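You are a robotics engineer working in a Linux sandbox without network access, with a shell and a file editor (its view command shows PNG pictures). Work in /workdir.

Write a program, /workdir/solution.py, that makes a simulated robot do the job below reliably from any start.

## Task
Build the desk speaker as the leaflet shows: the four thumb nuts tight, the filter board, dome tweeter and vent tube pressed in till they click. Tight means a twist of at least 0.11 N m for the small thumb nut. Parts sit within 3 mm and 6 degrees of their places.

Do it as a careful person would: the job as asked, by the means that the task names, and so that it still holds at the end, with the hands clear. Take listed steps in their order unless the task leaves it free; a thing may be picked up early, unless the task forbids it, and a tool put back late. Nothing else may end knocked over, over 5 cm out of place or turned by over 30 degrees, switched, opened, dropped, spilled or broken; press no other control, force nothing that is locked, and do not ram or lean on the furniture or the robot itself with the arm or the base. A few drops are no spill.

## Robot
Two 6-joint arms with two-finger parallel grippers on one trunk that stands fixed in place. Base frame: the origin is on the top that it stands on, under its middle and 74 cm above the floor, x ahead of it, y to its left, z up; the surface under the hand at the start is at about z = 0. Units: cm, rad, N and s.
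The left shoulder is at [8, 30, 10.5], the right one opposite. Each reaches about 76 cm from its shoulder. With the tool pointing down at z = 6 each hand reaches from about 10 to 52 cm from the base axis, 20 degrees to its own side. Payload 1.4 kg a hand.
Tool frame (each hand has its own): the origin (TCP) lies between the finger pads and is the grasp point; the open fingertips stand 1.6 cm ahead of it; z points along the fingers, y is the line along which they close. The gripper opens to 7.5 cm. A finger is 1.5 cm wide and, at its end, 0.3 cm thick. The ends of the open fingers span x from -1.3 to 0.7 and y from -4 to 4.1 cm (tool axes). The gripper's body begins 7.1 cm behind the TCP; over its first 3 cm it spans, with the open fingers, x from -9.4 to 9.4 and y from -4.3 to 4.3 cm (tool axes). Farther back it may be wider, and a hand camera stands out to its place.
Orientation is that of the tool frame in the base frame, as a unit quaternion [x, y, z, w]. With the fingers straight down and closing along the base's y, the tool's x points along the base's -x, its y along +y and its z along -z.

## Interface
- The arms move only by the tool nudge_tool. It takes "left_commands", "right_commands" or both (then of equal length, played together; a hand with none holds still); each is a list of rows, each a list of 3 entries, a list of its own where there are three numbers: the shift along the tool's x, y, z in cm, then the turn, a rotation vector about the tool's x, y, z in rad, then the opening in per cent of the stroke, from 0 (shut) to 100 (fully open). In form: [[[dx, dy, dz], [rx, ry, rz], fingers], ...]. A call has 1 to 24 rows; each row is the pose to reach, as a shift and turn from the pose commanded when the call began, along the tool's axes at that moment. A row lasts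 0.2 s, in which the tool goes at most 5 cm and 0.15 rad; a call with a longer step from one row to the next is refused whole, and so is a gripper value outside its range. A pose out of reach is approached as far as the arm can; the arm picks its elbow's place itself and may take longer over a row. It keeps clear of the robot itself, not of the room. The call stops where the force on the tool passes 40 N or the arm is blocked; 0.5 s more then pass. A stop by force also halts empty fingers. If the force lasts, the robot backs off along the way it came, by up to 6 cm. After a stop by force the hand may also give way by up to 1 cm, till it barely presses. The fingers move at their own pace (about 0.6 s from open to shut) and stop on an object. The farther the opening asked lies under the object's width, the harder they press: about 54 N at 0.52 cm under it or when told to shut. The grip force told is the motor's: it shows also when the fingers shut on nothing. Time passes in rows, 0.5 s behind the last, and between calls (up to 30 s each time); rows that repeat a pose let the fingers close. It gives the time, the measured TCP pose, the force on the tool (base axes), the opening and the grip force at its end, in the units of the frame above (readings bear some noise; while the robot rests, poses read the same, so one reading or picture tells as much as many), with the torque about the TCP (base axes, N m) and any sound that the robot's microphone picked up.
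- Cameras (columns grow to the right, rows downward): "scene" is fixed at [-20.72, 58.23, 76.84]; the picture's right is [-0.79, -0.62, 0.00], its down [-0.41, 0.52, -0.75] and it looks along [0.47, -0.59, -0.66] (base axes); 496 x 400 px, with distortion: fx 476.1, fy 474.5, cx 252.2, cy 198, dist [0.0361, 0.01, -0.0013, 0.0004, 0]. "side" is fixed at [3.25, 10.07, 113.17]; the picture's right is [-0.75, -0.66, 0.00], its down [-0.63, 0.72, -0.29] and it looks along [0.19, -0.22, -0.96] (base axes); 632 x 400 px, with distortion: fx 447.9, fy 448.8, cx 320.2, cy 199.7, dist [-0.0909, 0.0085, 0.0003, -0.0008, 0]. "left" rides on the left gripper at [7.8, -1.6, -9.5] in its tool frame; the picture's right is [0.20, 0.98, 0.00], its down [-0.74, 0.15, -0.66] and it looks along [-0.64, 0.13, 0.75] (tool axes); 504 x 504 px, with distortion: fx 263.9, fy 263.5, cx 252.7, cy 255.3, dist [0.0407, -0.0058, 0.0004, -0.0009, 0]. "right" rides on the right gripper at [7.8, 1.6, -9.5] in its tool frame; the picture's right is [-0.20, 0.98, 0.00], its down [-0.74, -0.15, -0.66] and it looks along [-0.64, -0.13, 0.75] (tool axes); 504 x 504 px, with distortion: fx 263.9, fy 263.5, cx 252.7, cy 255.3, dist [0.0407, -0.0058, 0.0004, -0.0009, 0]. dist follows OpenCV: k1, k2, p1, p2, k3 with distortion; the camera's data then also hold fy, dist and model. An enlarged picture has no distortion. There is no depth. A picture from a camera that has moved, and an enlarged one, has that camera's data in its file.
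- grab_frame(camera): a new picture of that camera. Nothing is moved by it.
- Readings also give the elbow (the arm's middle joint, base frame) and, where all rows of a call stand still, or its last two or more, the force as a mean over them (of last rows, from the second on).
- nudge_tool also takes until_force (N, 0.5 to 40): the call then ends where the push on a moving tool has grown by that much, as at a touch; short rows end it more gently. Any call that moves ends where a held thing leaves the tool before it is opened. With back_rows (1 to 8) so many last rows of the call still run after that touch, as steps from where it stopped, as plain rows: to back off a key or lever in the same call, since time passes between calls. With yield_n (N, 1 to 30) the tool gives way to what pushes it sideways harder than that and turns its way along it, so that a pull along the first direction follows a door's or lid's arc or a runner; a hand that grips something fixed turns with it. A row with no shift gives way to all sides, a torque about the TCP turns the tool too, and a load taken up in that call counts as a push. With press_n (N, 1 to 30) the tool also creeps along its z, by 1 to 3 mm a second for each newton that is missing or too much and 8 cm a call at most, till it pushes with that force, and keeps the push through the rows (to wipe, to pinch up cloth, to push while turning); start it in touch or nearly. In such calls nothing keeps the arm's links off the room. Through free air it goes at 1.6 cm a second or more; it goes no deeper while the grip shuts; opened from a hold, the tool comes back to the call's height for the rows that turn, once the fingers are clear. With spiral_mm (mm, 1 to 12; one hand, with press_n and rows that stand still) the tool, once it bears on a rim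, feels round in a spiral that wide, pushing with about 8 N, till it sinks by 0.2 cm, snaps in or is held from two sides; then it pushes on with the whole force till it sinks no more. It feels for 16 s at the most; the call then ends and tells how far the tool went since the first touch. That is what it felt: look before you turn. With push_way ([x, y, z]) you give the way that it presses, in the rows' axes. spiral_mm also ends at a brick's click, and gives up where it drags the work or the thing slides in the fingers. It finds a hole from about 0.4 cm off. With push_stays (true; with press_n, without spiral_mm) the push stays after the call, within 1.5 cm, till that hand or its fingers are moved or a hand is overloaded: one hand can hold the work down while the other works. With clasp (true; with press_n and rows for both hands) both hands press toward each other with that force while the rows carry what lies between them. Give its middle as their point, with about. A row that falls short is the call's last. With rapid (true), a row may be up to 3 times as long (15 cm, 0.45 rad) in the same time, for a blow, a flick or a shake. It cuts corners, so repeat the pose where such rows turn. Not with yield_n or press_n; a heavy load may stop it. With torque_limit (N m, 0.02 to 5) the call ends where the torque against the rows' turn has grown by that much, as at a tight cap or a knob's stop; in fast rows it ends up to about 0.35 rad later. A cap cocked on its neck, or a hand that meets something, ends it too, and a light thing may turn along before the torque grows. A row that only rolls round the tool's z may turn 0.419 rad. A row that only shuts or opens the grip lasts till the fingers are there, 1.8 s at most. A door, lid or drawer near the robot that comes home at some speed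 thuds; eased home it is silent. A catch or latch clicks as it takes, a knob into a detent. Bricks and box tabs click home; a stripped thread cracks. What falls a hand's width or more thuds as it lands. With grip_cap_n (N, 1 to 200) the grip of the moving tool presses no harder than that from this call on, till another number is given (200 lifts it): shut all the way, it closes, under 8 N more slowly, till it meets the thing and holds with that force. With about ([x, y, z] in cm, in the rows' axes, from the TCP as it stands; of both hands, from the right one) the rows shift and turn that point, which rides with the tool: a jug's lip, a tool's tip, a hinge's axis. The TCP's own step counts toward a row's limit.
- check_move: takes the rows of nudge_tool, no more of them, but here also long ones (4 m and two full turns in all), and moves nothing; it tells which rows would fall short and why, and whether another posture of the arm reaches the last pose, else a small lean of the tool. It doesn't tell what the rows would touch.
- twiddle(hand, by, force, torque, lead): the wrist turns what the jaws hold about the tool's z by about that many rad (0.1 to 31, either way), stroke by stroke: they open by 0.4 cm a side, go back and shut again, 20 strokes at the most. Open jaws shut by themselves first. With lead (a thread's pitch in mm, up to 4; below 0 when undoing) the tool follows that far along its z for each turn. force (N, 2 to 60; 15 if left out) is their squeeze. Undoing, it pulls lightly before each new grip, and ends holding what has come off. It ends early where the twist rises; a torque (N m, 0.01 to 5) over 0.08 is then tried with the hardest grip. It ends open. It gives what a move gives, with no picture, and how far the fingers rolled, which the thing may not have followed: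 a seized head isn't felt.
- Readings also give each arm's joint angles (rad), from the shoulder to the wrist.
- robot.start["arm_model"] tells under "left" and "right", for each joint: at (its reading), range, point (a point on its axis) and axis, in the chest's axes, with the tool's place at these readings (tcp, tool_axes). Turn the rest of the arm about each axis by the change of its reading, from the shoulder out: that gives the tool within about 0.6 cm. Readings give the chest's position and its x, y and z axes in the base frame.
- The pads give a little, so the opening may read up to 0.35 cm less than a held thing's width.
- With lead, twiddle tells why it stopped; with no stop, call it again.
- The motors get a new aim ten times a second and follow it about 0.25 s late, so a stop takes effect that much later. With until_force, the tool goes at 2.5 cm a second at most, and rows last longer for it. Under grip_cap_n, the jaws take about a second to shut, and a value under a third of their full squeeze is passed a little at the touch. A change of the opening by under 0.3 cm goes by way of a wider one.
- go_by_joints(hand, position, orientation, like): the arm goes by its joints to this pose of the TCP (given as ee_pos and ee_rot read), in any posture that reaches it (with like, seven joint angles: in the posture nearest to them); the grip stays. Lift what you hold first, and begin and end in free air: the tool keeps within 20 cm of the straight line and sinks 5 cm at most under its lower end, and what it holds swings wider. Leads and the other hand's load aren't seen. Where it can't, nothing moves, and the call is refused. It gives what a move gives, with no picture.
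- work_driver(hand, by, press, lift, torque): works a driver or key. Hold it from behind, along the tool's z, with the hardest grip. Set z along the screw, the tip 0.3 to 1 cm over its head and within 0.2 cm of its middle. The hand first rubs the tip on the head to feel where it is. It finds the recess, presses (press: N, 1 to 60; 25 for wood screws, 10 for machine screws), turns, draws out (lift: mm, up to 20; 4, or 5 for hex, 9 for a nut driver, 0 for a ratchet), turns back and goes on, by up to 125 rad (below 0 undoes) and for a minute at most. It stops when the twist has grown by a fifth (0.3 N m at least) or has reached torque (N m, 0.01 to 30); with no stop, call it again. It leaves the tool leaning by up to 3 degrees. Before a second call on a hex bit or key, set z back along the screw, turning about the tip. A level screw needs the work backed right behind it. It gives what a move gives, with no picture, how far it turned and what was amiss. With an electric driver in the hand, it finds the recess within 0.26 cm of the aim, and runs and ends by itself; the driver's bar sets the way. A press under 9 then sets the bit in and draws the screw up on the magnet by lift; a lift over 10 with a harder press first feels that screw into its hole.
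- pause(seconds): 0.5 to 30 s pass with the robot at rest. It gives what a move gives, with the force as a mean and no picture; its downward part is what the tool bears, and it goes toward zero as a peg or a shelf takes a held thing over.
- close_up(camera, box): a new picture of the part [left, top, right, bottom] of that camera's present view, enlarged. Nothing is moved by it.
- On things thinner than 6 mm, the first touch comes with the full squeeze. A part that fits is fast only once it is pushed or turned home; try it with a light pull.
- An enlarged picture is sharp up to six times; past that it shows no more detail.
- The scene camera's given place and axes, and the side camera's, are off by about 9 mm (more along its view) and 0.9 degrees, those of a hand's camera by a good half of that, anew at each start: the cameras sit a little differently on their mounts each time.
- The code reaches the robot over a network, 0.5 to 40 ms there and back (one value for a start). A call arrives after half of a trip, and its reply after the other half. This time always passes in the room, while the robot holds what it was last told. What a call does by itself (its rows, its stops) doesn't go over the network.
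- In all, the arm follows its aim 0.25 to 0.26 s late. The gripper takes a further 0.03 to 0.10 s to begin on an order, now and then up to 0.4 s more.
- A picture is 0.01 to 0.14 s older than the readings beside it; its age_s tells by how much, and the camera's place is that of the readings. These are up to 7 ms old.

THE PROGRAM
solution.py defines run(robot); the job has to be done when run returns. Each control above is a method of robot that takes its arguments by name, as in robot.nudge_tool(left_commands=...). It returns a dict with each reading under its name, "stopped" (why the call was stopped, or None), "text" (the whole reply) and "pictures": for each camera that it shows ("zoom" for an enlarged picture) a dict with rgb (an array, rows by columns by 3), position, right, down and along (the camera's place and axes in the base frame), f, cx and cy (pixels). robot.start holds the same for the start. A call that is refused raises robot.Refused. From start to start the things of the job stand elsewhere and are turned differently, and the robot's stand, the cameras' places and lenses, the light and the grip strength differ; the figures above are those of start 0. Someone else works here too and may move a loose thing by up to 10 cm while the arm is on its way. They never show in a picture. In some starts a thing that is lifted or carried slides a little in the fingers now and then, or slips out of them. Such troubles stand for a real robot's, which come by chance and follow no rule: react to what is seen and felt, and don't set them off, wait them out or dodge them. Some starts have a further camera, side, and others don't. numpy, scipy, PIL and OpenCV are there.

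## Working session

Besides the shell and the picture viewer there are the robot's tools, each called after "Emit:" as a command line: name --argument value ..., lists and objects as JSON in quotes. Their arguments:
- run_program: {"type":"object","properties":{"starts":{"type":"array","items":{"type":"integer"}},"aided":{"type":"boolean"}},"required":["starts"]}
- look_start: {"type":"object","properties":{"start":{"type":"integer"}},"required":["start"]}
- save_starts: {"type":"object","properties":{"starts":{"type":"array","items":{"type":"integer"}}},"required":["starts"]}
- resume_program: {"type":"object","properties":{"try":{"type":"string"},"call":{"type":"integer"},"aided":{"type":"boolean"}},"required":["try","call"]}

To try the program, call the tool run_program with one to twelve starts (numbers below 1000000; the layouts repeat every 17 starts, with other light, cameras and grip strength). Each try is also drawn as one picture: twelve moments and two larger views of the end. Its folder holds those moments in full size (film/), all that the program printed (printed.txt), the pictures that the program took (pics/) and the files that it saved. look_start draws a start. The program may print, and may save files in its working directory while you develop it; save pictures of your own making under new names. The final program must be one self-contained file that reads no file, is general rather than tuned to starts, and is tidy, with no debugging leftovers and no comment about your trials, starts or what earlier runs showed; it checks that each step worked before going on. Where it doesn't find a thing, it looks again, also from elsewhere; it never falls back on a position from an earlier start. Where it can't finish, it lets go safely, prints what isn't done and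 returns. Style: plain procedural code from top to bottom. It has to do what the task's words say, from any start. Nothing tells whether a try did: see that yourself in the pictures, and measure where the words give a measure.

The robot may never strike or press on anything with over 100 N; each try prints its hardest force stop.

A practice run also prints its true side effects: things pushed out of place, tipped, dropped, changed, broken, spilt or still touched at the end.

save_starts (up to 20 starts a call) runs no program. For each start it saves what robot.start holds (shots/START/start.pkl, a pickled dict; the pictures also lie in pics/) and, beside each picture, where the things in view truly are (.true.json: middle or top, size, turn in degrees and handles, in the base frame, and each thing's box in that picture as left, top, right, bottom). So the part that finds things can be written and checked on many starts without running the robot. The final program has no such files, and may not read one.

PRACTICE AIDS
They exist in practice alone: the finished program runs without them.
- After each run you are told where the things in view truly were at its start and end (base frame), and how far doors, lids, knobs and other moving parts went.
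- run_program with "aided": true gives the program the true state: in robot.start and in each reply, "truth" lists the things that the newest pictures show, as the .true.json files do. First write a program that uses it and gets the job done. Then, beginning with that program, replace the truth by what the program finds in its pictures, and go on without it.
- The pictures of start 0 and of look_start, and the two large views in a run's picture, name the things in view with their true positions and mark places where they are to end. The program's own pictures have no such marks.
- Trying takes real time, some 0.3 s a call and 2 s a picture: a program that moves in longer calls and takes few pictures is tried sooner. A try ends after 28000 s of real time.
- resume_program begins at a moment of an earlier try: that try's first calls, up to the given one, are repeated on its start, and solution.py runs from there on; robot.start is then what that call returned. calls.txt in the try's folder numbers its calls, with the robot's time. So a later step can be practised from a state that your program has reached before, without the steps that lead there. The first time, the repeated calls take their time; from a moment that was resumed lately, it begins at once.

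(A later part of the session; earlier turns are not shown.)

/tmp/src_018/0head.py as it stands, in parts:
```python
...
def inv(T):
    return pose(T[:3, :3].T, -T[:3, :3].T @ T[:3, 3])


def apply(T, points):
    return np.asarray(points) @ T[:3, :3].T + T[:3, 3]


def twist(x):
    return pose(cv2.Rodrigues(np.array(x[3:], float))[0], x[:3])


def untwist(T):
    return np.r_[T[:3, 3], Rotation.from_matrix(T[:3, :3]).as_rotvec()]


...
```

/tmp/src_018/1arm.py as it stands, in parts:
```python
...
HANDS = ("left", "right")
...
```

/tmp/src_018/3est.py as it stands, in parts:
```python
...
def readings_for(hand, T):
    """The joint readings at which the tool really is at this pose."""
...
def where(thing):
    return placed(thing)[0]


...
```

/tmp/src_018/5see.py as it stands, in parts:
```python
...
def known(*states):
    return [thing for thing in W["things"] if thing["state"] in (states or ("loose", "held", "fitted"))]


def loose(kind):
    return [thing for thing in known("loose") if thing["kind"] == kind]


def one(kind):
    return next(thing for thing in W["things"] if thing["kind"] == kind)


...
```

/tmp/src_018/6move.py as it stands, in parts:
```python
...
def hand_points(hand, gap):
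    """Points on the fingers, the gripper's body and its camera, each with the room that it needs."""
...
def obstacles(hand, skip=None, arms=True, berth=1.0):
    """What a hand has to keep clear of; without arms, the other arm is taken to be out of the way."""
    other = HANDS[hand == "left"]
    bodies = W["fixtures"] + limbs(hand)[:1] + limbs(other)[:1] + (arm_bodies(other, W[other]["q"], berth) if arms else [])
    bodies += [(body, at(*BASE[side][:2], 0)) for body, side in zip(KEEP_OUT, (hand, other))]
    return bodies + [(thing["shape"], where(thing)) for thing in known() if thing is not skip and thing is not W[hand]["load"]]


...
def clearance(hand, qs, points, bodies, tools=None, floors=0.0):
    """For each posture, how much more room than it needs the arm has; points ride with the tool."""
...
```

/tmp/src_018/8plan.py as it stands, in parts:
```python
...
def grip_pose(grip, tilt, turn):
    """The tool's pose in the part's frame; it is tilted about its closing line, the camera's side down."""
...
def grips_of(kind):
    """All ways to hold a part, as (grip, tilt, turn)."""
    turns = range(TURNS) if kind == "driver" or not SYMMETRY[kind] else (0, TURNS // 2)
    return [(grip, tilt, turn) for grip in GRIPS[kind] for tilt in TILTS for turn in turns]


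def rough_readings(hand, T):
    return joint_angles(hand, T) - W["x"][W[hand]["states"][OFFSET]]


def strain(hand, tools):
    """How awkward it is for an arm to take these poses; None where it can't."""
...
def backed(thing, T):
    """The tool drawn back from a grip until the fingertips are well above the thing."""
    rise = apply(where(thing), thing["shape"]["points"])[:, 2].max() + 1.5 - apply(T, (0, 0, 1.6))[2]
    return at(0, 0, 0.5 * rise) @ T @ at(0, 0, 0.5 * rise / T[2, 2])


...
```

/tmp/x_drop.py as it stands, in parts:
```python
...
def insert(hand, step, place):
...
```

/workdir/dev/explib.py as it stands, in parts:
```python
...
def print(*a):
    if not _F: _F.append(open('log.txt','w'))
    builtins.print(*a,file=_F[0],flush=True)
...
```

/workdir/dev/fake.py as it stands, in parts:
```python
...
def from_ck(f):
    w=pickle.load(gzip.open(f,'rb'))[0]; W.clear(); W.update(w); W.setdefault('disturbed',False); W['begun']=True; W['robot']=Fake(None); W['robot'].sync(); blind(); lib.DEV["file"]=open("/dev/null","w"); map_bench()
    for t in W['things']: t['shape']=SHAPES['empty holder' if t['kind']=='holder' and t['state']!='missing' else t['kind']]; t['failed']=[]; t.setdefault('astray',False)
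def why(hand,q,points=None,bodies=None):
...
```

```bash
cd /workdir; python3 - <<'E'
import glob,re,collections
import numpy as np
R=collections.defaultdict(list)
for f in sorted(glob.glob('runs/01[4578]_start*/log.txt')):
    push=None
    for l in open(f):
        m=re.match(r'\[\d+\] PUSH (\w+) \[(.*?)\]',l)
        if m: push=(m.group(1),float(m.group(2).split()[2]))
        m=re.match(r'\[\d+\] PLACED (\w+) (\w+) \[(.*?)\].*foot \[(.*?),',l)
        if m and push:
            R[push[0]].append((push[1],m.group(2),float(m.group(3).split()[2]),float(m.group(4)),f.split('/')[1])); push=None
for k,v in R.items():
    c=collections.Counter(x[3] for x in v); print(k,len(v),dict(c),'None',sum(x[1]=='None' for x in v),'push pct',np.percentile([x[0] for x in v],[0,25,50,75,90,100]).round(2))
    base=c.most_common(1)[0][0]
    for x in v:
        if abs(x[3]-base)>0.11: print('     ',x)
E
```

```text
board 36 {1.2: 36} None 16 push pct [-0.3  -0.16 -0.1  -0.05  0.    0.06]
ring 28 {1.2: 28} None 3 push pct [-0.09  0.    0.03  0.04  0.09  0.13]
dowel 115 {5.4: 115} None 9 push pct [-0.1   0.02  0.07  0.14  0.23  0.89]
baffle 28 {7.2: 28} None 0 push pct [-0.14 -0.    0.02  0.04  0.35  0.75]
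tube 27 {4.8: 22, 4.9: 5} None 0 push pct [-0.14 -0.06 -0.03 -0.    0.03  0.72]
tweeter 24 {6.6: 20, 6.7: 4} None 0 push pct [-0.18 -0.07 -0.04 -0.01  0.06  0.24]
brace 24 {1.2: 22, 2.2: 1, 2.6: 1} None 3 push pct [-0.02  0.05  0.08  0.14  0.27  4.74]
      (4.74, 'True', 2.44, 2.2, '017_start87')
      (3.31, 'None', 1.65, 2.6, '017_start90')
driver 21 {4.4: 20, 2.3: 1} None 1 push pct [-0.11 -0.08 -0.06 -0.05 -0.03  0.56]
      (0.56, 'None', 0.28, 2.3, '017_start86')
nut 83 {9.3: 79, 1.1: 1, 1.2: 1, 6.6: 1, 6.7: 1} None 10 push pct [-0.52 -0.07 -0.04 -0.02 -0.01  0.03]
      (-0.42, 'None', -0.0, 1.1, '017_start86')
      (-0.51, 'None', 0.0, 1.2, '017_start86')
      (-0.52, 'None', -0.0, 6.6, '017_start86')
      (-0.51, 'None', 0.0, 6.7, '017_start86')
```

```bash
cd /workdir; f=runs/018_start103/log.txt; a=$(grep -n "TEST-dowel" $f | cut -d: -f1); sed -n "$a,+400p" $f | cut -c1-220 | grep -v "fit s\| try \|bolt\|leaflet" | head -120
```

```text
[141] dropped TEST-dowel
[141] lost dowel [39.07 42.08  5.19]
[141] PLAN dowel ('left', 0, 8, 22, True, 1.11)
[141] travel left [0.61 0.73 1.06 1.23 1.58 0.1 ] 57
[142] nudge_tool left t=248.9 rows 14  at [43.28 25.98 11.65] lag [ 0.05 -0.05 -0.02] F [-6.5, -0.5, -2.1] gap 2.42 0.1 
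[143] nudge_tool left t=252.2 rows 14  at [41.85  4.12  6.54] lag [-0.22 -0.06 -0.43] F [-1.8, 0.7, 0.8] gap 2.42 0.0 
[144] fit left pic53 dowel loose share 0.19 col 1.00 blur 15.1 d [-0.18 -0.29 -0.01] [-0.  0. -0.]
[144] fit left pic53 dowel loose share 0.19 col 1.00 blur 51.7 d [-0.18 -0.29 -0.  ] [-0.  0. -0.]
[145] fit left pic54 cabinet loose share 0.92 col 0.98 blur 111.9 d [ 0.07 -0.05 -0.01] [-0.   0.1  0. ]
[145] fit left pic54 holder loose share 0.84 col 0.99 blur 2.0 d [-0.01  0.06 -0.02] [ 0.  -0.1  0.1]
[146] nudge_tool left t=256.0 rows 10  at [41.68  3.89  4.04] lag [ 0.05 -0.03  0.06] F [-1.3, 0.2, -0.8] gap 2.42 0.0 
[147] fit left pic55 dowel loose share 0.04 col 0.79 blur 19.2 d [-0.22  0.07 -0.06] [0. 0. 0.]
[148] nudge_tool left t=258.8 rows 9  at [41.69  3.86  3.65] lag [0.02 0.02 0.02] F [-0.4, 0.0, 0.0] gap 2.42 0.0 
[148] settle [0.03 0.   0.03] [ 0.05 -0.1  -0.23]
[149] nudge_tool left t=259.9 rows 2  at [41.68  3.86  3.65] lag [0.01 0.01 0.  ] F [0.2, 0.3, 0.0] gap 0.0 35.7 
[150] nudge_tool left t=261.1 rows 2  at [41.68  3.85  3.65] lag [0.01 0.02 0.  ] F [0.9, 0.2, 1.1] gap 2.43 0.0 
[151] nudge_tool left t=262.2 rows 3  at [41.5   3.98  5.61] lag [ 0.05 -0.04  0.45] F [-1.4, 0.5, -1.9] gap 2.43 0.0 
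[151] lost dowel [41.82  3.81 -0.  ]
[152] fit left pic56 cabinet loose share 0.98 col 1.00 blur 111.0 d [ 0.01 -0.02  0.03] [-0.   0.1  0. ]
[152] fit left pic56 holder loose share 0.84 col 0.98 blur 1.5 d [-0.    0.01  0.  ] [-0.  -0.1  0. ]
[152] fit left pic56 nut loose share 0.70 col 0.94 blur 2.3 d [ 0.04  0.   -0.  ] [-0.  -0.   0.1]
[152] fit left pic56 nut loose share 0.77 col 0.95 blur 1.6 d [ 0.01  0.01 -0.01] [0. 0. 0.]
[152] fit left pic56 dowel loose share 0.89 col 0.88 blur 2.7 d [-0.  0. -0.] [ 0. -0.  0.]
[152] tile side 2605.9604734950417 [40.  41.   0.5]
[153] FOUND dowel [26.79 30.9  -0.  ] yaw -0 err [ 0.19 -0.5  -0.  ] tilt 0
[153] FOUND dowel [38.33 42.71  0.39] yaw 114 err [ 0.22 -0.52 -0.01] tilt 90
[153] PLAN dowel ('left', 0, 56, 0, True, 2.28)
[153] travel left [-0.84  0.61  1.61  1.21  1.06  1.09] 58
[154] nudge_tool left t=268.2 rows 14  at [43.42 27.08 10.26] lag [-0.17 -0.02  0.01] F [0.9, 0.3, 1.7] gap 2.43 0.0 
[155] nudge_tool left t=271.5 rows 14  at [36.73 46.35  3.87] lag [-0.04  0.02 -0.22] F [0.9, 0.9, 1.1] gap 2.43 0.1 
[156] fit left pic58 dowel loose share 0.87 col 1.00 blur 12.8 d [-0.07 -0.17 -0.19] [-0.2  0.  -0.1]
[157] nudge_tool left t=274.2 rows 10  at [36.95 45.88  2.04] lag [0.01 0.06 0.03] F [-0.1, 0.5, -0.6] gap 2.43 0.1 
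[158] fit left pic59 dowel loose share 0.43 col 0.99 blur 4.6 d [-0.07 -0.02  0.2 ] [ 0.1  0.1 -0.1]
[159] nudge_tool left t=276.9 rows 9  at [37.09 45.88  1.78] lag [-0.11 -0.05 -0.12] F [1.6, 3.6, 0.0] gap 2.43 0.1 
[159] settle [-0.1  -0.04 -0.11] [-0.1  -0.09 -0.04]
[160] nudge_tool left t=279.3 rows 9  at [37.03 45.88  1.75] lag [-0.02 -0.04 -0.07] F [-0.5, 0.4, 0.4] gap 2.43 0.1 
[160] settle [-0.04 -0.03 -0.08] [-0.26 -0.24 -0.22]
[161] nudge_tool left t=280.4 rows 2  at [37.03 45.89  1.75] lag [-0.   -0.01  0.  ] F [-0.4, 1.2, 0.2] gap 0.65 52.1 
[162] nudge_tool left t=281.9 rows 5  at [36.92 45.86  5.3 ] lag [0.11 0.02 0.43] F [-0.1, -1.6, -1.8] gap 0.65 52.4 
[163] fit left pic60 dowel held share 0.82 col 0.94 blur 7.4 d [ 0.07  0.04 -0.08] [ 0.6 -0.2 -0.1]
[163] fit left pic60 dowel held share 0.83 col 0.95 blur 25.4 d [ 0.08  0.04 -0.09] [ 0.6  0.2 -0. ]
[163] travel left [-0.   -0.29  2.36  0.17  1.2  -0.25] 68
[164] nudge_tool left t=285.7 rows 15  at [39.04 34.84  9.85] lag [ 0.04 -0.02  0.25] F [-1.6, 0.1, -0.9] gap 0.65 51.6 
[165] nudge_tool left t=289.2 rows 15  at [40.26 24.51 11.98] lag [ 0.1  -0.02  0.01] F [0.5, 0.3, 1.3] gap 0.65 52.2 
[166] fit left pic61 cabinet loose share 0.69 col 0.99 blur 35.8 d [0.03 0.25 0.  ] [ 0.1 -0.1 -0.3]
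[167] fit left pic62 dowel held share 0.09 col 0.84 blur 2.9 d [-0.01 -0.   -0.03] [-0.  -0.2 -0. ]
[167] fit left pic62 dowel held share 0.04 col 0.83 blur 28.4 d [-0.16 -0.02  0.08] [-0.2  2.2 -0. ]
[168] nudge_tool left t=292.8 rows 9  at [40.35 24.28 11.08] lag [0.06 0.04 0.28] F [-0.6, -0.3, -0.8] gap 0.65 51.7 
[169] fit left pic63 cabinet loose share 0.60 col 1.00 blur 21.4 d [-0.01 -0.06  0.04] [0.  0.  0.3]
[169] fit left pic63 dowel held share 0.15 col 0.86 blur 2.8 d [-0.03 -0.01 -0.08] [-0.   0.1 -0. ]
[169] fit left pic63 dowel held share 0.05 col 0.99 blur 21.6 d [-0.21 -0.01 -1.13] [ 0.1  3.1 -0. ]
[170] nudge_tool left t=296.4 rows 9  at [40.27 24.36 11.03] lag [ 0.11 -0.01  0.02] F [-0.7, 0.4, -0.3] gap 0.65 51.6 
[170] settle [0.12 0.01 0.03] [-0.09 -0.22 -0.08]
[171] nudge_tool left t=298.7 rows 9  at [40.48 24.39 11.04] lag [-0.1  -0.02  0.02] F [0.8, 0.2, 0.6] gap 0.65 52.0 
[171] settle [-0.11 -0.02  0.01] [0.18 0.08 0.08]
[172] nudge_tool left t=301.0 rows 9  at [40.37 24.36 11.02] lag [0.02 0.03 0.03] F [1.3, 0.5, -0.1] gap 0.65 51.9 
[172] settle [0.01 0.02 0.04] [-0.15  0.05 -0.01]
[173] nudge_tool left t=302.5 rows 5  at [40.41 24.3  10.31] lag [-0.03  0.08 -0.35] F [3.3, 0.5, 1.5] gap 0.65 51.8 
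[173] ENTER dowel 0 [ 0.07 -0.05 -0.44] [ 0.05 -0.25 -0.19]
[174] nudge_tool left t=304.1 rows 5 {'until_force': 6} at [40.49 24.35  8.91] lag [-0.11  0.01 -1.11] F [0.2, -0.7, -0.6] gap 0.65 51.9 stopped in row 5 (left hand): the force on the tool changed by
[174] PUSH dowel [ 0.13  0.03 -0.03] [ 0.12 -0.48 -0.14]
[175] nudge_tool left t=305.3 rows 2  at [40.45 24.37  8.88] lag [-0.08 -0.    0.03] F [-0.3, 0.0, -0.1] gap 2.05 0.0 
[176] nudge_tool left t=306.4 rows 3  at [40.5  24.33 11.51] lag [-0.06  0.05  0.35] F [-0.3, -0.5, -1.3] gap 2.05 0.1 
[177] fit left pic64 cabinet loose share 0.76 col 1.00 blur 22.8 d [ 0.01  0.04 -0.03] [-0. -0.  0.]
[177] fit left pic64 dowel loose share 0.28 col 0.99 blur 12.4 d [ 0.01  0.02 -0.02] [-0.1 -0.   0. ]
[177] PLACED dowel None [-0.  0. -0.] [-0. -0.  0.] False TRUE in cabinet [-10.33  -5.79   6.9 ] foot [5.4, 8.4] yaw 342 tilt 0 cabinet [31.5, 17.9, 3.6] -176.0
[178] nudge_tool left t=308.0 rows 2  at [40.53 24.38 11.76] lag [-0.09  0.02  0.14] F [0.1, 0.4, 0.0] gap 0.0 40.0 
[179] nudge_tool left t=310.6 rows 10  at [40.5  24.33 10.43] lag [ 0.01 -0.01  0.03] F [-1.3, 0.5, -1.5] gap 0.0 40.3 
[179] settle [-0.   -0.03  0.02] [ 0.13 -0.06  0.07]
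[180] nudge_tool left t=312.1 rows 5 {'until_force': 10} at [41.47 24.29  9.54] lag [-1.03  0.   -1.41] F [-0.7, 0.7, 1.9] gap 0.0 40.7 
[180] PRESS dowel 10 -0.22981066338665634 False
[181] nudge_tool left t=313.6 rows 5  at [40.43 24.43 10.68] lag [ 0.05 -0.15  0.35] F [-1.9, 0.1, -1.1] gap 0.0 40.0 
[182] nudge_tool left t=314.7 rows 2  at [40.44 24.32 10.81] lag [ 0.06 -0.01  0.21] F [-0.7, -0.4, -0.9] gap 2.01 0.0 
[183] nudge_tool left t=315.4 rows 1  at [40.43 24.35 11.26] lag [ 0.01 -0.05  0.35] F [-0.7, 0.0, 0.3] gap 2.01 0.1 
[184] fit left pic65 cabinet loose share 0.74 col 1.00 blur 21.4 d [-0.05 -0.08 -0.04] [-0.  -0.   0.1]
[184] fit left pic65 dowel loose share 0.26 col 0.98 blur 12.4 d [0.   0.03 0.01] [-0.4 -0.   0. ]
[184] PLACED dowel None [0. 0. 0.] [-0. -0.  0.] False TRUE in cabinet [-10.33  -5.79   6.9 ] foot [5.4, 8.4] yaw 346 tilt 0 cabinet [31.5, 17.9, 3.6] -176.0
[184] lost dowel [41.66 23.75  5.39]
[184] PLAN dowel ('left', 0, 0, 3, True, 1.1)
[184] travel left [-0.18 -0.06  2.15  1.08  1.58  0.62] 39
[185] nudge_tool left t=320.0 rows 17  at [26.8  30.71  6.35] lag [-0.05  0.18 -0.24] F [1.3, 0.0, 1.4] gap 2.36 0.0 
[186] fit left pic66 dowel loose share 0.54 col 0.92 blur 14.8 d [ 0.09  0.09 -0.03] [0.1 0.1 0. ]
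[187] nudge_tool left t=322.9 rows 10  at [26.88 30.88  3.96] lag [-0.01  0.08  0.05] F [0.3, 0.1, 0.5] gap 2.36 0.0 
[188] fit left pic67 dowel loose share 0.51 col 0.94 blur 19.6 d [-0.04 -0.07 -0.01] [ 0.   0.1 -0. ]
[189] nudge_tool left t=325.8 rows 9  at [26.93 30.95  3.52] lag [-0.07 -0.02  0.08] F [1.3, -0.9, -0.4] gap 2.36 0.1 
[189] settle [-0.08 -0.02  0.08] [-0.1   0.02 -0.22]
[190] nudge_tool left t=326.9 rows 2  at [26.93 30.96  3.52] lag [-0.01 -0.01  0.  ] F [-0.1, 0.2, 1.2] gap 0.67 51.9 
[191] nudge_tool left t=328.4 rows 5  at [26.75 30.92  7.28] lag [0.17 0.04 0.21] F [0.4, 0.1, -0.9] gap 0.67 52.0 
[192] fit left pic68 dowel held share 0.55 col 0.95 blur 8.7 d [-0.    0.01 -0.  ] [ 0.5 -0.2  0. ]
[192] fit left pic68 dowel held share 0.32 col 0.96 blur 29.6 d [ 0.11  0.14 -0.2 ] [11.6 -9.6  0. ]
[192] travel left [ 0.16  0.55  1.15  1.47  1.57 -0.03] 45
[193] nudge_tool left t=332.1 rows 13  at [41.8  23.89 12.34] lag [-0.07 -0.09 -0.42] F [1.1, 0.8, 0.3] gap 0.67 52.0 
[194] fit left pic69 cabinet loose share 0.86 col 1.00 blur 7.1 d [-0.03 -0.08 -0.08] [-0.1 -0.  -0. ]
[195] fit left pic70 dowel held share 0.61 col 0.95 blur 3.2 d [-0.   -0.01 -0.  ] [-0.1  0.1  0. ]
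[196] nudge_tool left t=334.6 rows 9  at [41.7  23.88 11.91] lag [ 0.06 -0.11 -0.58] F [-1.3, 0.3, 1.5] gap 0.67 52.3 
[197] fit left pic71 cabinet loose share 0.88 col 1.00 blur 5.6 d [-0.05 -0.04  0.02] [-0.   0.   0.1]
[197] fit left pic71 dowel held share 0.70 col 0.97 blur 2.4 d [-0.   -0.01  0.  ] [-0.1 -0.   0. ]
[198] nudge_tool left t=337.1 rows 9  at [41.64 23.88 11.82] lag [ 0.13 -0.06 -0.8 ] F [2.6, -0.2, 7.1] gap 0.67 51.8 
[198] HELDUP
[198] settle [ 0.08 -0.06 -0.81] [ 0.07  0.76 -0.17]
[199] nudge_tool left t=338.6 rows 5  at [41.55 23.87 11.76] lag [ 0.22 -0.06 -1.82] F [1.2, -0.3, 12.8] gap 0.67 51.7 
[199] ENTER dowel 0 [-0.1  -0.09  1.05] [ 1.13 -0.99 -0.23]
[200] nudge_tool left t=339.7 rows 3  at [41.61 23.84 11.86] lag [ 0.04  0.01 -0.55] F [3.2, 0.4, 5.0] gap 0.67 52.0 
[201] nudge_tool left t=342.1 rows 9  at [41.65 23.84 11.84] lag [ 0.12 -0.03 -0.52] F [-0.9, 0.9, 3.5] gap 0.67 51.6 
[202] fit left pic72 cabinet loose share 0.83 col 1.00 blur 6.3 d [ 0.    0.02 -0.01] [-0.  0. -0.]
[202] fit left pic72 dowel held share 0.63 col 0.96 blur 2.4 d [ 0.   -0.01  0.01] [-0.  -0.1  0. ]
[203] nudge_tool left t=344.5 rows 9  at [41.63 23.86 11.81] lag [ 0.14 -0.06 -0.79] F [-1.1, 1.1, 7.3] gap 0.67 51.7 
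[203] HELDUP
[203] settle [ 0.11 -0.04 -0.81] [-0.01  0.57  0.03]
[204] nudge_tool left t=346.0 rows 5  at [41.58 23.88 11.72] lag [ 0.19 -0.08 -1.79] F [2.2, 0.6, 14.6] gap 0.67 51.9 
[204] ENTER dowel 1 [-0.12 -0.07  1.01] [ 0.78 -0.77  0.05]
[205] nudge_tool left t=347.1 rows 3  at [41.62 23.93 11.79] lag [ 0.03 -0.08 -0.49] F [-4.9, 0.7, 5.5] gap 0.67 51.6 
[206] nudge_tool left t=349.5 rows 9  at [41.63 23.82 11.77] lag [ 0.14  0.   -0.46] F [-0.1, -0.4, 8.2] gap 0.67 51.7 
[207] fit left pic73 cabinet loose share 0.89 col 1.00 blur 5.5 d [ 0.03  0.03 -0.06] [-0.1 -0.   0.1]
[208] fit left pic74 cabinet loose share 0.89 col 0.99 blur 4.2 d [-0.01 -0.   -0.  ] [-0.   0.  -0.1]
[208] fit left pic74 dowel held share 0.66 col 0.96 blur 2.4 d [ 0.   -0.    0.01] [ 0.  -0.1  0. ]
[209] nudge_tool left t=352.1 rows 9  at [41.64 23.84 11.78] lag [ 0.14 -0.08 -0.77] F [0.4, 0.0, 10.7] gap 0.67 51.8 
[209] HELDUP
[209] settle [ 0.12 -0.07 -0.78] [-0.06  0.39 -0.04]
[210] nudge_tool left t=353.6 rows 5  at [41.57 23.85 11.74] lag [ 0.21 -0.11 -1.82] F [2.3, -0.7, 16.8] gap 0.67 52.0 
```

```bash
cd /workdir; python3 - <<'E'
import glob,re
for f in sorted(glob.glob('runs/018_start*/log.txt')):
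    L=open(f).read().split('\n'); hold=None
    for i,l in enumerate(L):
        m=re.match(r'\[(\d+)\] FOUND (\w+) \[(.*?)\] yaw \S+( err \[(.*?)\])?',l)
        if m:
            e=[float(x) for x in m.group(5).split()] if m.group(5) else [99,99]
            if m.group(2)=='holder': hold=m.group(3)
            elif abs(e[0])+abs(e[1])>2.5:
                tr=[x for x in L[max(0,i-6):i] if ' try ' in x and m.group(2) in x]
                print(f.split('/')[1][-3:],l[:70],'| holder',hold,'|',tr[-1][6:] if tr else '')
E
```

```text
103 [25] FOUND dowel [41.81  4.14 -0.  ] yaw -0 err [ 2.31 15.84 -0.  ] ti | holder 35.69  3.6   0.   | ry left dowel [41.94  4.17] score -1.25 share 0.62 part 0.57 px 76 match 1.00
103 [395] FOUND dowel [53.45 49.69  0.39] yaw -175 err [13.24  7.15 -1.11] | holder 35.69  3.6   0.   | try side dowel [53.8  49.11] score -1.60 share 0.38 part 0.75 px 177 match 0.97
103 [656] FOUND dowel [55.83 59.58  0.39] yaw -92 err [23.37  6.17 -1.11]  | holder 35.69  3.6   0.   | try side dowel [56.06 59.59] score -1.42 share 0.68 part 0.58 px 155 match 0.78
106 [32] FOUND dowel [39.5  62.29  0.  ] yaw 0 err [-3.9  29.79  0.  ] til | holder 35.46  4.22  0.   | ry right dowel [39.23 61.91] score -1.82 share 0.62 part 0.74 px 136 match 0.97
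106 [172] FOUND dowel [39.78 50.31  0.39] yaw -80 err [-3.86 19.3  -1.11]  | holder 35.46  4.22  0.   | try scene dowel [39.63 50.16] score -1.31 share 0.62 part 0.79 px 148 match 0.79
106 [183] FOUND dowel [55.52 63.29  0.39] yaw 179 err [10.62 30.83 -1.11]  | holder 35.46  4.22  0.   | try left dowel [54.48 60.94] score -1.58 share 0.39 part 0.83 px 136 match 0.74
108 [2] FOUND baffle [52.6  43.2   1.09] yaw 158 err [ 1.96  0.6  -0.11] t | holder None | y scene baffle [53.58 44.11] score -1.57 share 0.50 part 1.00 px 4635 match 0.90
108 [35] FOUND cabinet [23.71 -0.03  0.  ] yaw 66 err [ 2.11 -0.53  0.  ]  | holder  36.78 -14.79   0.   | ry scene cabinet [23.91 -1.03] score -1.15 share 0.82 part 0.79 px 4176 match 0.99
108 [37] FOUND dowel [ 16.92 -16.41  -0.  ] yaw -0 err [ 2.11 -0.51 -0.  ] | holder  36.78 -14.79   0.   | ry scene dowel [ 17.  -16.4] score -0.46 share 0.91 part 1.00 px 203 match 0.95
108 [84] FOUND ring [ 66.42 -30.43   0.  ] yaw -0 err [ 0.82 -1.73  0.  ]  | holder  36.78 -14.79   0.   | ry right ring [ 66.37 -30.03] score -0.92 share 0.78 part 0.61 px 2261 match 0.97
110 [2] FOUND cabinet [31.75 24.85  0.  ] yaw -90 err [-1.75  0.85  0.  ]  | holder None | y scene cabinet [34.97 21.86] score -1.60 share 0.24 part 0.98 px 5953 match 0.63
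110 [2] FOUND driver [13.   45.23  0.  ] yaw 0 err [-2.    1.33 -0.14] til | holder 33.36  5.57  0.   | y scene driver [13.25 44.96] score -1.31 share 0.74 part 0.87 px 843 match 0.87
115 [2] FOUND cabinet [ 46.23 -10.54  -0.  ] yaw 0 err [-0.77  1.86 -0.  ] | holder None | y scene cabinet [45.17 -6.94] score -1.67 share 0.48 part 0.97 px 4096 match 0.89
115 [2] FOUND baffle [ 72.94 -16.12   0.81] yaw 180 err [-0.77  1.86 -0.39 | holder None | y scene baffle [76.6  -9.86] score -1.90 share 0.15 part 0.77 px 1801 match 0.47
116 [2] FOUND driver [39.62 47.98 -0.  ] yaw -0 err [ 0.52  2.08 -0.14] ti | holder 36.1   6.13 -0.   | y scene driver [39.5  47.89] score -1.37 share 0.55 part 1.00 px 994 match 0.77
116 [25] FOUND tweeter [ 31.34 -20.23   0.  ] yaw -0 err [ 16.54 -68.53  - | holder 36.1   6.13 -0.   | ry left tweeter [ 31.66 -19.69] score -0.67 share 0.59 part 0.90 px 329 match 0.99
121 [2] FOUND cabinet [46.89 13.79  0.  ] yaw -72 err [-1.61 -1.21  0.  ]  | holder None | y scene cabinet [43.8  15.94] score -1.10 share 0.69 part 1.00 px 1420 match 0.98
121 [2] FOUND baffle [ 64.05 -13.83   0.76] yaw -177 err [-1.61 -1.18  0.0 | holder None | y scene baffle [ 63.64 -13.56] score -1.36 share 0.51 part 1.00 px 919 match 0.92
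121 [408] FOUND dowel [ 76.38 -17.93   0.39] yaw 90 err [ 34.41 -46.63  -6 | holder 27.16 -0.97  0.   | try side dowel [ 78.21 -22.08] score -1.74 share 0.04 part 1.00 px 202 match 0.29
```

```bash
cd /workdir; f=runs/018_start116/log.txt; grep -n "FOUND\|lost\|dropped\|PLAN\|CHECKPOINT\|thud\|heard" $f | cut -c1-200 | head -70;  a=$(grep -n "dropped board" $f | cut -d: -f1); sed -n "$((a-16)),+18p" $f | cut -c1-220
```

```text
8:[2] FOUND cabinet [31.8  27.56 -0.  ] yaw 6 err [ 0.7   1.46 -0.  ] tilt 0
18:[2] FOUND holder [36.1   6.13 -0.  ] yaw -89 
20:[2] FOUND driver [39.62 47.98 -0.  ] yaw -0 err [ 0.52  2.08 -0.14] tilt 0
74:[21] FOUND tube [47.43 20.53 -0.  ] yaw 0 err [-0.27  0.73 -0.05] tilt 0
78:[21] FOUND board [46.22 11.94 -0.  ] yaw 71 err [-0.18  0.64 -0.  ] tilt 0
82:[21] FOUND dowel [40.88 13.83 -0.  ] yaw -0 err [-0.12  0.53 -0.  ] tilt 0
98:[23] FOUND ring [32.8  12.98  0.  ] yaw -0 err [0.09 0.38 0.  ] tilt 0
103:[23] FOUND nut [23.97  8.77 -0.  ] yaw -0 err [ 0.17  0.27 -0.  ] tilt 0
105:[23] FOUND nut [36.41 -8.9   0.  ] yaw -0 err [0.31 0.6  0.  ] tilt 0
107:[23] FOUND dowel [22.76 12.13 -0.  ] yaw -0 err [ 0.16  0.23 -0.  ] tilt 0
124:[25] FOUND tweeter [ 31.34 -20.23   0.  ] yaw -0 err [ 16.54 -68.53  -0.05] tilt 0
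126:[25] FOUND nut [15.7  20.17  0.  ] yaw 0 err [-0.1   0.17  0.  ] tilt 0
155:[28] FOUND baffle [40.05 66.51  0.93] yaw -87 err [-0.76  0.41  0.02] tilt 5
157:[28] FOUND nut [57.5  -0.16  0.  ] yaw 0 err [-0.1   0.74  0.  ] tilt 0
160:[28] FOUND dowel [ 58.54 -17.19  -0.  ] yaw -0 err [ 0.34  0.81 -0.  ] tilt 0
175:[30] lost tweeter [ 31.06 -20.32   0.  ]
186:[30] FOUND dowel [ 33.58 -19.34  -0.  ] yaw 0 err [ 0.38  0.26 -0.  ] tilt 0
233:[37] FOUND tweeter [14.7  48.19 -0.  ] yaw 0 err [-0.1  -0.11 -0.05] tilt 0
234:[37] CHECKPOINT step 0 call 37 cpu 27 wall 159
247:[39] PLAN board ('left', 1, 8, 12, True, 1.45)
266:[49] dropped board
267:[49] lost board [43.23 17.72  9.6 ]
279:[50] lost dowel [40.89 13.47  0.  ]
312:[51] FOUND board [37.44 12.67 -0.  ] yaw 68 err [-0.16  0.07 -0.  ] tilt 0
317:[51] FOUND dowel [34.75 16.83  0.39] yaw -21 err [-0.15  0.08 -0.01] tilt 90
318:[51] PLAN board ('left', 1, 8, 12, True, 1.63)
349:[71] nudge_tool left t=134.6 rows 24  at [36.99 27.92  3.85] lag [-0.01  0.03 -0.64] F [-1.0, -1.6, 2.3] gap 2.69 58.3  heard: snap
359:[76] CHECKPOINT step 1 call 76 cpu 41 wall 248
371:[78] PLAN ring ('left', 0, 0, 23, True, 0.42)
412:[101] CHECKPOINT step 2 call 101 cpu 46 wall 296
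422:[103] PLAN brace ('left', 0, 0, 0, True, 0.84)
472:[135] CHECKPOINT step 3 call 135 cpu 50 wall 373
484:[137] PLAN dowel ('left', 0, 0, 21, True, 0.38)
516:[157] CHECKPOINT step 4 call 157 cpu 54 wall 411
527:[159] PLAN dowel None
529:[160] PLAN dowel ('left', 0, 32, 20, True, 1.61)
567:[183] CHECKPOINT step 5 call 183 cpu 58 wall 471
580:[185] PLAN dowel None
581:[185] PLAN dowel ('right', 0, 48, 1, True, 1.8)
618:[205] CHECKPOINT step 6 call 205 cpu 65 wall 527
630:[207] PLAN dowel None
947:[229] CHECKPOINT step 7 call 229 cpu 95 wall 624
959:[231] PLAN baffle ('left', 1, 16, 0, True, 2.0)
998:[253] CHECKPOINT step 8 call 253 cpu 99 wall 708
1007:[255] PLAN driver ('left', 0, 0, 23, True, 0.63)
1053:[277] CHECKPOINT step 9 call 277 cpu 102 wall 795
1061:[280] PLAN nut ('left', 0, -8, 16, True, 0.97)
1149:[323] CHECKPOINT step 10 call 323 cpu 110 wall 1128
1156:[325] PLAN nut ('left', 0, 0, 21, True, 0.44)
1242:[366] CHECKPOINT step 11 call 366 cpu 116 wall 1443
1249:[368] PLAN nut ('left', 0, 16, 20, True, 0.83)
1341:[411] CHECKPOINT step 12 call 411 cpu 123 wall 1812
1348:[413] PLAN nut ('right', 0, 44, 5, False, 2.02)
1375:[431] PLAN nut ('left', 0, 0, 21, True, 0.64)
1472:[477] CHECKPOINT step 13 call 477 cpu 133 wall 2331
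1479:[479] PLAN tube ('left', 0, 8, 0, True, 0.67)
1506:[495] nudge_tool left t=986.3 rows 11 {'until_force': 14} at [37.13 23.34 10.31] lag [-0.01 -0.09 -2.27] F [-2.4, -0.5, -0.3] gap 3.82 58.6 stopped in row 11 (left hand): the force on the tool ch
1516:[498] CHECKPOINT step 14 call 498 cpu 136 wall 2390
1523:[500] PLAN tweeter ('left', 0, 0, 4, True, 0.46)
1551:[517] nudge_tool left t=1020.3 rows 7 {'until_force': 14} at [36.83 29.37 10.25] lag [-0.02  0.04 -2.22] F [-1.9, -0.2, -0.4] gap 5.08 58.8 stopped in row 7 (left hand): the force on the tool cha
[41] fit left pic21 board loose share 0.69 col 0.92 blur 17.8 d [ 0.22 -0.05 -0.1 ] [0.4 0.2 0.2]
[42] nudge_tool left t=78.1 rows 11  at [45.25 11.75  3.27] lag [-0.05  0.13  0.01] F [-0.1, -0.8, -0.6] gap 3.96 0.0 
[43] nudge_tool left t=80.5 rows 9  at [45.11 12.    2.82] lag [ 0.03 -0.14 -0.05] F [-0.6, -0.2, -0.2] gap 3.96 0.0 
[43] settle [ 0.07 -0.1   0.02] [-0.    0.01 -0.27]
[44] nudge_tool left t=82.8 rows 9  at [45.08 11.83  2.88] lag [ 0.09  0.1  -0.04] F [3.4, -1.2, 0.5] gap 3.96 0.0 
[44] settle [ 0.1   0.07 -0.03] [-0.13 -0.07  0.16]
[45] nudge_tool left t=85.2 rows 9  at [45.22 12.04  2.8 ] lag [-0.05 -0.18  0.09] F [-3.4, 0.7, -1.2] gap 3.96 0.0 
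[45] settle [-0.04 -0.15  0.05] [ 0.2  -0.09 -0.03]
[46] nudge_tool left t=86.3 rows 2  at [45.22 11.96  2.89] lag [ 0.    0.1  -0.09] F [-2.2, 1.2, -0.2] gap 2.66 58.9 
[47] nudge_tool left t=87.9 rows 5  at [45.13 11.95  6.38] lag [0.1 0.  0.5] F [-3.8, 2.1, -2.6] gap 2.66 58.9 
[48] fit left pic22 board held share 0.45 col 0.90 blur 5.1 d [-0.02 -0.14  0.08] [-0.5  0.  -1.9]
[48] fit left pic22 board held share 0.54 col 0.91 blur 17.2 d [-0.03 -0.2  -0.05] [ 0.3  0.3 -2. ]
[48] travel left [ 0.13  0.16  1.71  1.24  1.46 -1.29] 41
[48] sag [ 0.16 -0.03  0.48  0.    0.01 -0.  ]
[49] nudge_tool left t=91.2 rows 15  at [42.2  18.54 12.45] lag [-5.25  9.67 -1.45] F [2.7, -0.5, 1.0] gap 0.0 39.0 stopped in row 8 (left hand): the held thing left the tool; th
[49] travel left [ 0.13  0.16  1.71  1.24  1.46 -1.29] 31
[49] dropped board
[49] lost board [43.23 17.72  9.6 ]
[49] tile side 1458.320755416127 [38.  15.   0.5]
```

```bash
cd /workdir; f=runs/018_start115/log.txt; a=$(grep -n "CHECKPOINT step 12" $f | cut -d: -f1); sed -n "$a,+40p" $f | cut -c1-300 | grep -v "fit s\| try \|bolt\|leaflet" | head -30; grep "FOUND" $f; cat > /tmp/t10.py <<'E'
import sys; sys.path.insert(0,'/workdir/dev')
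from fake import *
from_ck('/workdir/runs/018_start115/ck12.pkl')
for t in known('loose'): print(t['kind'],where(t)[:3,3])
nut=loose('nut')[0]; start=where(nut); import collections
for hand in HANDS:
    bodies=obstacles(hand,nut,arms=False); c=collections.Counter(); best=[]
    for way in grips_of('nut'):
        G=grip_pose(*way)
        if (start@G)[2,2]>-0.3: continue
        low,high=start@G,backed(nut,start@G)
        if strain(hand,[low,high]) is None: continue
        tools=[low @ twist(untwist(inv(low) @ high) * share) for share in (0, 0.25, 0.6, 1)]
        qs=[rough_readings(hand,T) for T in tools]
        cl=clearance(hand,qs,hand_points(hand,3.0),bodies,tools)
        best.append((cl.min(),round(np.degrees(way[1])),way[2],qs[cl.argmin()],why(hand,readings_for(hand,tools[cl.argmin()]),hand_points(hand,3.0),bodies)))
    best.sort(key=lambda b:-b[0]); print(hand,len(best))
    for b in best[:8]: print(b)
E
python3 /tmp/t10.py
```

```text
[790] CHECKPOINT step 12 call 790 cpu 343 wall 2951
[792] PLAN nut None
[792] DRAG nut False
[792] tile scene 311.11368501226036 [66.  -2.   0.5]
[793] tile scene 230.57127893015442 [  1.  -16.    0.5]
[794] tile side 204.36467151805272 [ 34.  -12.    0.5]
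[2] FOUND cabinet [ 46.23 -10.54  -0.  ] yaw 0 err [-0.77  1.86 -0.  ] tilt 0
[2] FOUND baffle [ 72.94 -16.12   0.81] yaw 180 err [-0.77  1.86 -0.39] tilt 0
[2] FOUND holder [23.95 -3.26 -0.  ] yaw 180 
[2] FOUND driver [55.51 17.12 -0.  ] yaw -0 err [-0.19  1.72 -0.14] tilt 0
[20] FOUND tube [ 19.94 -19.42  -0.  ] yaw 0 err [-0.36 -0.32 -0.05] tilt 0
[20] FOUND board [ 26.52 -20.26  -0.  ] yaw 177 err [-0.38 -0.16 -0.  ] tilt 0
[20] FOUND nut [30.67 -7.47  0.  ] yaw -0 err [-0.43  0.03  0.  ] tilt 0
[20] FOUND nut [30.05  3.05 -0.  ] yaw -0 err [-0.45 -0.05 -0.  ] tilt 0
[20] FOUND dowel [26.29 13.55 -0.  ] yaw -0 err [-0.41 -0.15 -0.  ] tilt 0
[27] FOUND dowel [ 34.77 -23.32  -0.  ] yaw -0 err [-0.33  0.28 -0.  ] tilt 0
[31] FOUND tweeter [69.89 -5.5  -0.  ] yaw -0 err [-0.51  0.1  -0.05] tilt 0
[35] FOUND ring [  6.16 -10.09  -0.  ] yaw -0 err [-0.34  0.11 -0.  ] tilt 0
[35] FOUND nut [ -1.64 -25.56  -0.  ] yaw -0 err [-0.44  0.04 -0.  ] tilt 0
[35] FOUND dowel [-5.98 -4.44 -0.  ] yaw 0 err [-0.28  0.16 -0.  ] tilt 0
[38] FOUND nut [10.61  9.11 -0.  ] yaw 0 err [-0.19  0.31 -0.  ] tilt 0
[46] FOUND dowel [48.34  2.94 -0.  ] yaw 0 err [-0.26  0.34 -0.  ] tilt 0
cabinet [33.09 24.28 -0.05]
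holder [24.34 -4.9   0.02]
tweeter [70.25 -5.28 -0.08]
tube [ 20.21 -19.04   0.03]
nut [ -1.3  -25.72   0.  ]
left 62
(np.float64(-0.9899330139160156), -39, 10, array([ 1.97,  1.17,  0.69,  1.19,  2.24, -1.75]), [(-1.3, 'arm', 0, array([-6.,  1., 25.])), (-0.7, 'tool', 'dowel', array([  0., -27.,  17.]))])
(np.float64(-2.851202555435645), 56, 22, array([1.92, 1.1 , 0.72, 1.08, 2.52, 1.25]), [(-2.9, 'tool', 'floor', array([-15., -18.,  -2.])), (-2.8, 'arm', 0, array([-5.,  1., 27.]))])
(np.float64(-2.8545186747570197), 56, 21, array([1.9 , 0.83, 1.28, 0.47, 2.41, 0.84]), [(-2.9, 'arm', 0, array([-5., -1., 28.])), (-2.9, 'tool', 'floor', array([-12., -15.,  -2.]))])
(np.float64(-2.867660087294814), 56, 16, array([ 1.6 ,  0.62,  1.72, -0.1 ,  1.16, -0.31]), [(-2.9, 'tool', 'floor', array([  6., -12.,  -2.])), (-2.7, 'tool', 'dowel', array([  3., -26.,  14.]))])
(np.float64(-3.30874924659729), 48, 15, array([ 1.56,  0.69,  1.39,  0.42,  1.  , -0.62]), [(-3.3, 'tool', 'dowel', array([  3., -27.,  14.])), (-1.6, 'arm', 0, array([ 6., -0., 31.]))])
(np.float64(-3.310043144226074), 40, 15, array([ 1.6 ,  0.78,  1.16,  0.67,  1.11, -0.64]), [(-3.3, 'tool', 'dowel', array([  3., -27.,  19.])), (-2.5, 'arm', 0, array([ 5., -2., 31.]))])
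(np.float64(-3.313866901397705), 56, 15, array([ 1.54,  0.68,  1.57,  0.12,  0.91, -0.55]), [(-3.3, 'tool', 'dowel', array([  3., -27.,  14.])), (-2.4, 'tool', 'floor', array([ 10., -14.,  -2.]))])
(np.float64(-3.318881797790527), 44, 15, array([ 1.59,  0.77,  1.28,  0.5 ,  1.06, -0.62]), [(-3.3, 'tool', 'dowel', array([  3., -27.,  11.])), (-2.3, 'arm', 0, array([ 5., -2., 30.]))])
right 147
(np.float64(-0.6648218138054889), -32, 6, array([1.95, 0.06, 2.48, 1.12, 1.32, 0.33]), [(0.4, 'tool', 'floor', array([  1., -26.,   0.])), (0.6, 'tool', 2, array([  1., -21.,   2.]))])
(np.float64(-0.7849611190839518), -24, 6, array([ 1.98, -0.15,  2.46,  1.21,  1.36,  0.39]), [(0.8, 'tool', 'dowel', array([  1., -26.,   3.])), (1.5, 'tool', 2, array([  0., -27.,  13.]))])
(np.float64(-0.7880008907543739), -32, 5, array([1.77, 0.  , 2.54, 1.1 , 1.28, 0.41]), [(0.2, 'tool', 'dowel', array([  3., -25.,   6.])), (0.2, 'tool', 2, array([  2., -23.,   1.]))])
(np.float64(-0.9839415488843877), -39, 7, array([2.09, 0.24, 2.36, 1.2 , 1.36, 0.21]), [(0.9, 'tool', 'floor', array([  0., -25.,   1.])), (1.0, 'tool', 'dowel', array([  1., -26.,   2.]))])
(np.float64(-0.9862047957644855), -24, 7, array([ 2.14, -0.06,  2.49,  1.1 ,  1.4 ,  0.3 ]), [(-0.1, 'tool', 'dowel', array([  0., -27.,  11.])), (0.4, 'tool', 'floor', array([  0., -25.,   0.]))])
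(np.float64(-0.9999424926873843), -32, 7, array([2.11, 0.08, 2.39, 1.2 , 1.38, 0.24]), [(1.1, 'tool', 'dowel', array([  1., -26.,   2.])), (1.1, 'tool', 2, array([ -0., -29.,  15.]))])
(np.float64(-1.3585366678766266), -39, 4, array([1.55, 0.08, 2.57, 1.1 , 1.21, 0.41]), [(-0.6, 'tool', 'dowel', array([  4., -25.,   6.])), (-0.2, 'tool', 2, array([  2., -24.,   1.]))])
(np.float64(-1.6570868717218066), -16, 6, array([ 2.05, -0.28,  2.59,  1.07,  1.4 ,  0.48]), [(-0.5, 'tool', 'dowel', array([  0., -28.,  10.])), (-0.2, 'tool', 2, array([  3., -27.,  15.]))])
```

```bash
cd /workdir; cat > /tmp/t10.py <<'E'
import sys; sys.path.insert(0,'/workdir/dev')
from fake import *
from_ck('/workdir/runs/018_start116/ck6.pkl')
for t in known('loose'): print(t['kind'],where(t)[:3,3],where(t)[:3,2])
nut=loose('dowel')[0]; start=where(nut); import collections
print(apply(inv(where(one('cabinet')))@start,[(0,0,0),(0,0,3)]))
for opening in (2.4,1.5):
 for hand in HANDS:
    bodies=obstacles(hand,nut,arms=False); c=collections.Counter(); best=[]
    for way in grips_of('dowel'):
        G=grip_pose(*way)
        if (start@G)[2,2]>-0.3: continue
        low,high=start@G,backed(nut,start@G)
        if strain(hand,[low,high]) is None: continue
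        tools=[low @ twist(untwist(inv(low) @ high) * share) for share in (0, 0.25, 0.6, 1)]
        qs=[rough_readings(hand,T) for T in tools]
        cl=clearance(hand,qs,hand_points(hand,opening),bodies,tools)
        best.append((cl.min().round(2),round(np.degrees(way[1])),way[2],qs[cl.argmin()],why(hand,readings_for(hand,tools[cl.argmin()]),hand_points(hand,opening),bodies)))
    best.sort(key=lambda b:-b[0]); print(hand,len(best))
    for b in best[:4]: print(b)
E
python3 /tmp/t10.py; ls runs/018_start116/film
```

```text
cabinet [30.87 26.24 -0.04] [0. 0. 1.]
baffle [40.45 66.2   0.68] [-0.    0.08  1.  ]
holder [34.83  4.59  0.05] [0. 0. 1.]
driver [38.81 46.14  0.09] [-0.  0.  1.]
tweeter [14.66 48.18 -0.  ] [-0.  0.  1.]
tube [47.49 19.98 -0.03] [0. 0. 1.]
nut [23.61  8.57 -0.01] [-0. -0.  1.]
nut [36.02 -9.37  0.  ] [-0.  0.  1.]
nut [15.61 19.99 -0.01] [-0.  0.  1.]
nut [57.47 -0.75 -0.02] [-0. -0.  1.]
dowel [34.75 16.83  0.39] [ 0.93 -0.37  0.  ]
[[  3.07  -9.71   0.4 ]
 [  5.76 -11.04   0.4 ]]
left 7
(np.float64(-0.17), 90, 0, array([0.41, 0.49, 1.63, 1.02, 1.58, 0.07]), [(-0.2, 'tool', 'cabinet', array([38., 20.,  7.])), (0.0, 'tool', 'floor', array([36., 15.,  0.]))])
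(np.float64(-0.34), 90, 1, array([0.53, 0.53, 1.6 , 1.05, 1.83, 0.19]), [(-0.3, 'tool', 'floor', array([36., 15., -0.])), (1.4, 'tool', 'cabinet', array([37., 18.,  8.]))])
(np.float64(-0.68), 90, 2, array([0.64, 0.62, 1.54, 1.14, 2.08, 0.33]), [(-0.7, 'tool', 'floor', array([36., 15., -1.])), (1.3, 'tool', 'empty holder', array([40.,  9.,  3.]))])
(np.float64(-0.96), 90, 3, array([0.73, 0.75, 1.44, 1.28, 2.3 , 0.51]), [(-1.0, 'tool', 'floor', array([36., 15., -1.])), (0.1, 'tool', 'empty holder', array([41.,  7.,  2.]))])
right 11
(np.float64(-0.34), 90, 1, array([0.88, 1.07, 0.68, 1.11, 1.52, 1.28]), [(-0.3, 'tool', 'floor', array([36., 15., -0.])), (1.4, 'tool', 'cabinet', array([27., 17.,  9.]))])
(np.float64(-0.68), 64, 2, array([0.73, 1.12, 0.78, 0.96, 0.96, 1.08]), [(-0.7, 'tool', 'floor', array([37., 15., -1.])), (0.3, 'tool', 'empty holder', array([43.,  7.,  3.]))])
(np.float64(-0.68), 90, 2, array([0.85, 0.76, 1.34, 0.51, 1.43, 1.28]), [(-0.7, 'tool', 'floor', array([36., 15., -1.])), (1.3, 'tool', 'empty holder', array([40.,  9.,  3.]))])
(np.float64(-0.96), 64, 3, array([0.7 , 0.92, 1.27, 0.41, 0.84, 1.1 ]), [(-1.0, 'tool', 'floor', array([37., 15., -1.])), (-0.7, 'tool', 'empty holder', array([41.,  6.,  2.]))])
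left 7
(np.float64(0.05), 90, 0, array([0.41, 0.49, 1.63, 1.02, 1.58, 0.07]), [(0.0, 'tool', 'floor', array([36., 15.,  0.])), (0.2, 'tool', 'cabinet', array([38., 19.,  7.]))])
(np.float64(-0.22), 90, 1, array([0.53, 0.53, 1.6 , 1.05, 1.83, 0.19]), [(-0.2, 'tool', 'floor', array([36., 15., -0.])), (1.5, 'tool', 'cabinet', array([27., 17.,  9.]))])
(np.float64(-0.46), 90, 2, array([0.64, 0.62, 1.54, 1.14, 2.08, 0.33]), [(-0.5, 'tool', 'floor', array([36., 15., -0.])), (1.7, 'tool', 'empty holder', array([41.,  9.,  4.]))])
(np.float64(-0.64), 90, 3, array([0.73, 0.75, 1.44, 1.28, 2.3 , 0.51]), [(-0.6, 'tool', 'floor', array([36., 16., -1.])), (0.4, 'tool', 'empty holder', array([41.,  7.,  3.]))])
right 11
(np.float64(-0.22), 90, 1, array([0.88, 1.07, 0.68, 1.11, 1.52, 1.28]), [(-0.2, 'tool', 'floor', array([36., 15., -0.])), (1.4, 'tool', 'cabinet', array([27., 17.,  9.]))])
(np.float64(-0.46), 64, 2, array([0.73, 1.12, 0.78, 0.96, 0.96, 1.08]), [(-0.5, 'tool', 'floor', array([37., 15., -0.])), (0.4, 'tool', 'empty holder', array([43.,  7.,  3.]))])
(np.float64(-0.46), 90, 2, array([0.85, 0.76, 1.34, 0.51, 1.43, 1.28]), [(-0.5, 'tool', 'floor', array([36., 15., -0.])), (1.6, 'tool', 'cabinet', array([27., 17.,  9.]))])
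(np.float64(-0.64), 90, 3, array([ 0.82,  0.65,  1.72, -0.  ,  1.33,  1.32]), [(-0.6, 'tool', 'floor', array([36., 16., -1.])), (0.4, 'tool', 'empty holder', array([41.,  7.,  3.]))])
00_0s.png
01_48s.png
02_97s.png
03_149s.png
04_232s.png
05_320s.png
06_413s.png
07_517s.png
08_609s.png
09_722s.png
10_891s.png
11_1025s.png
```

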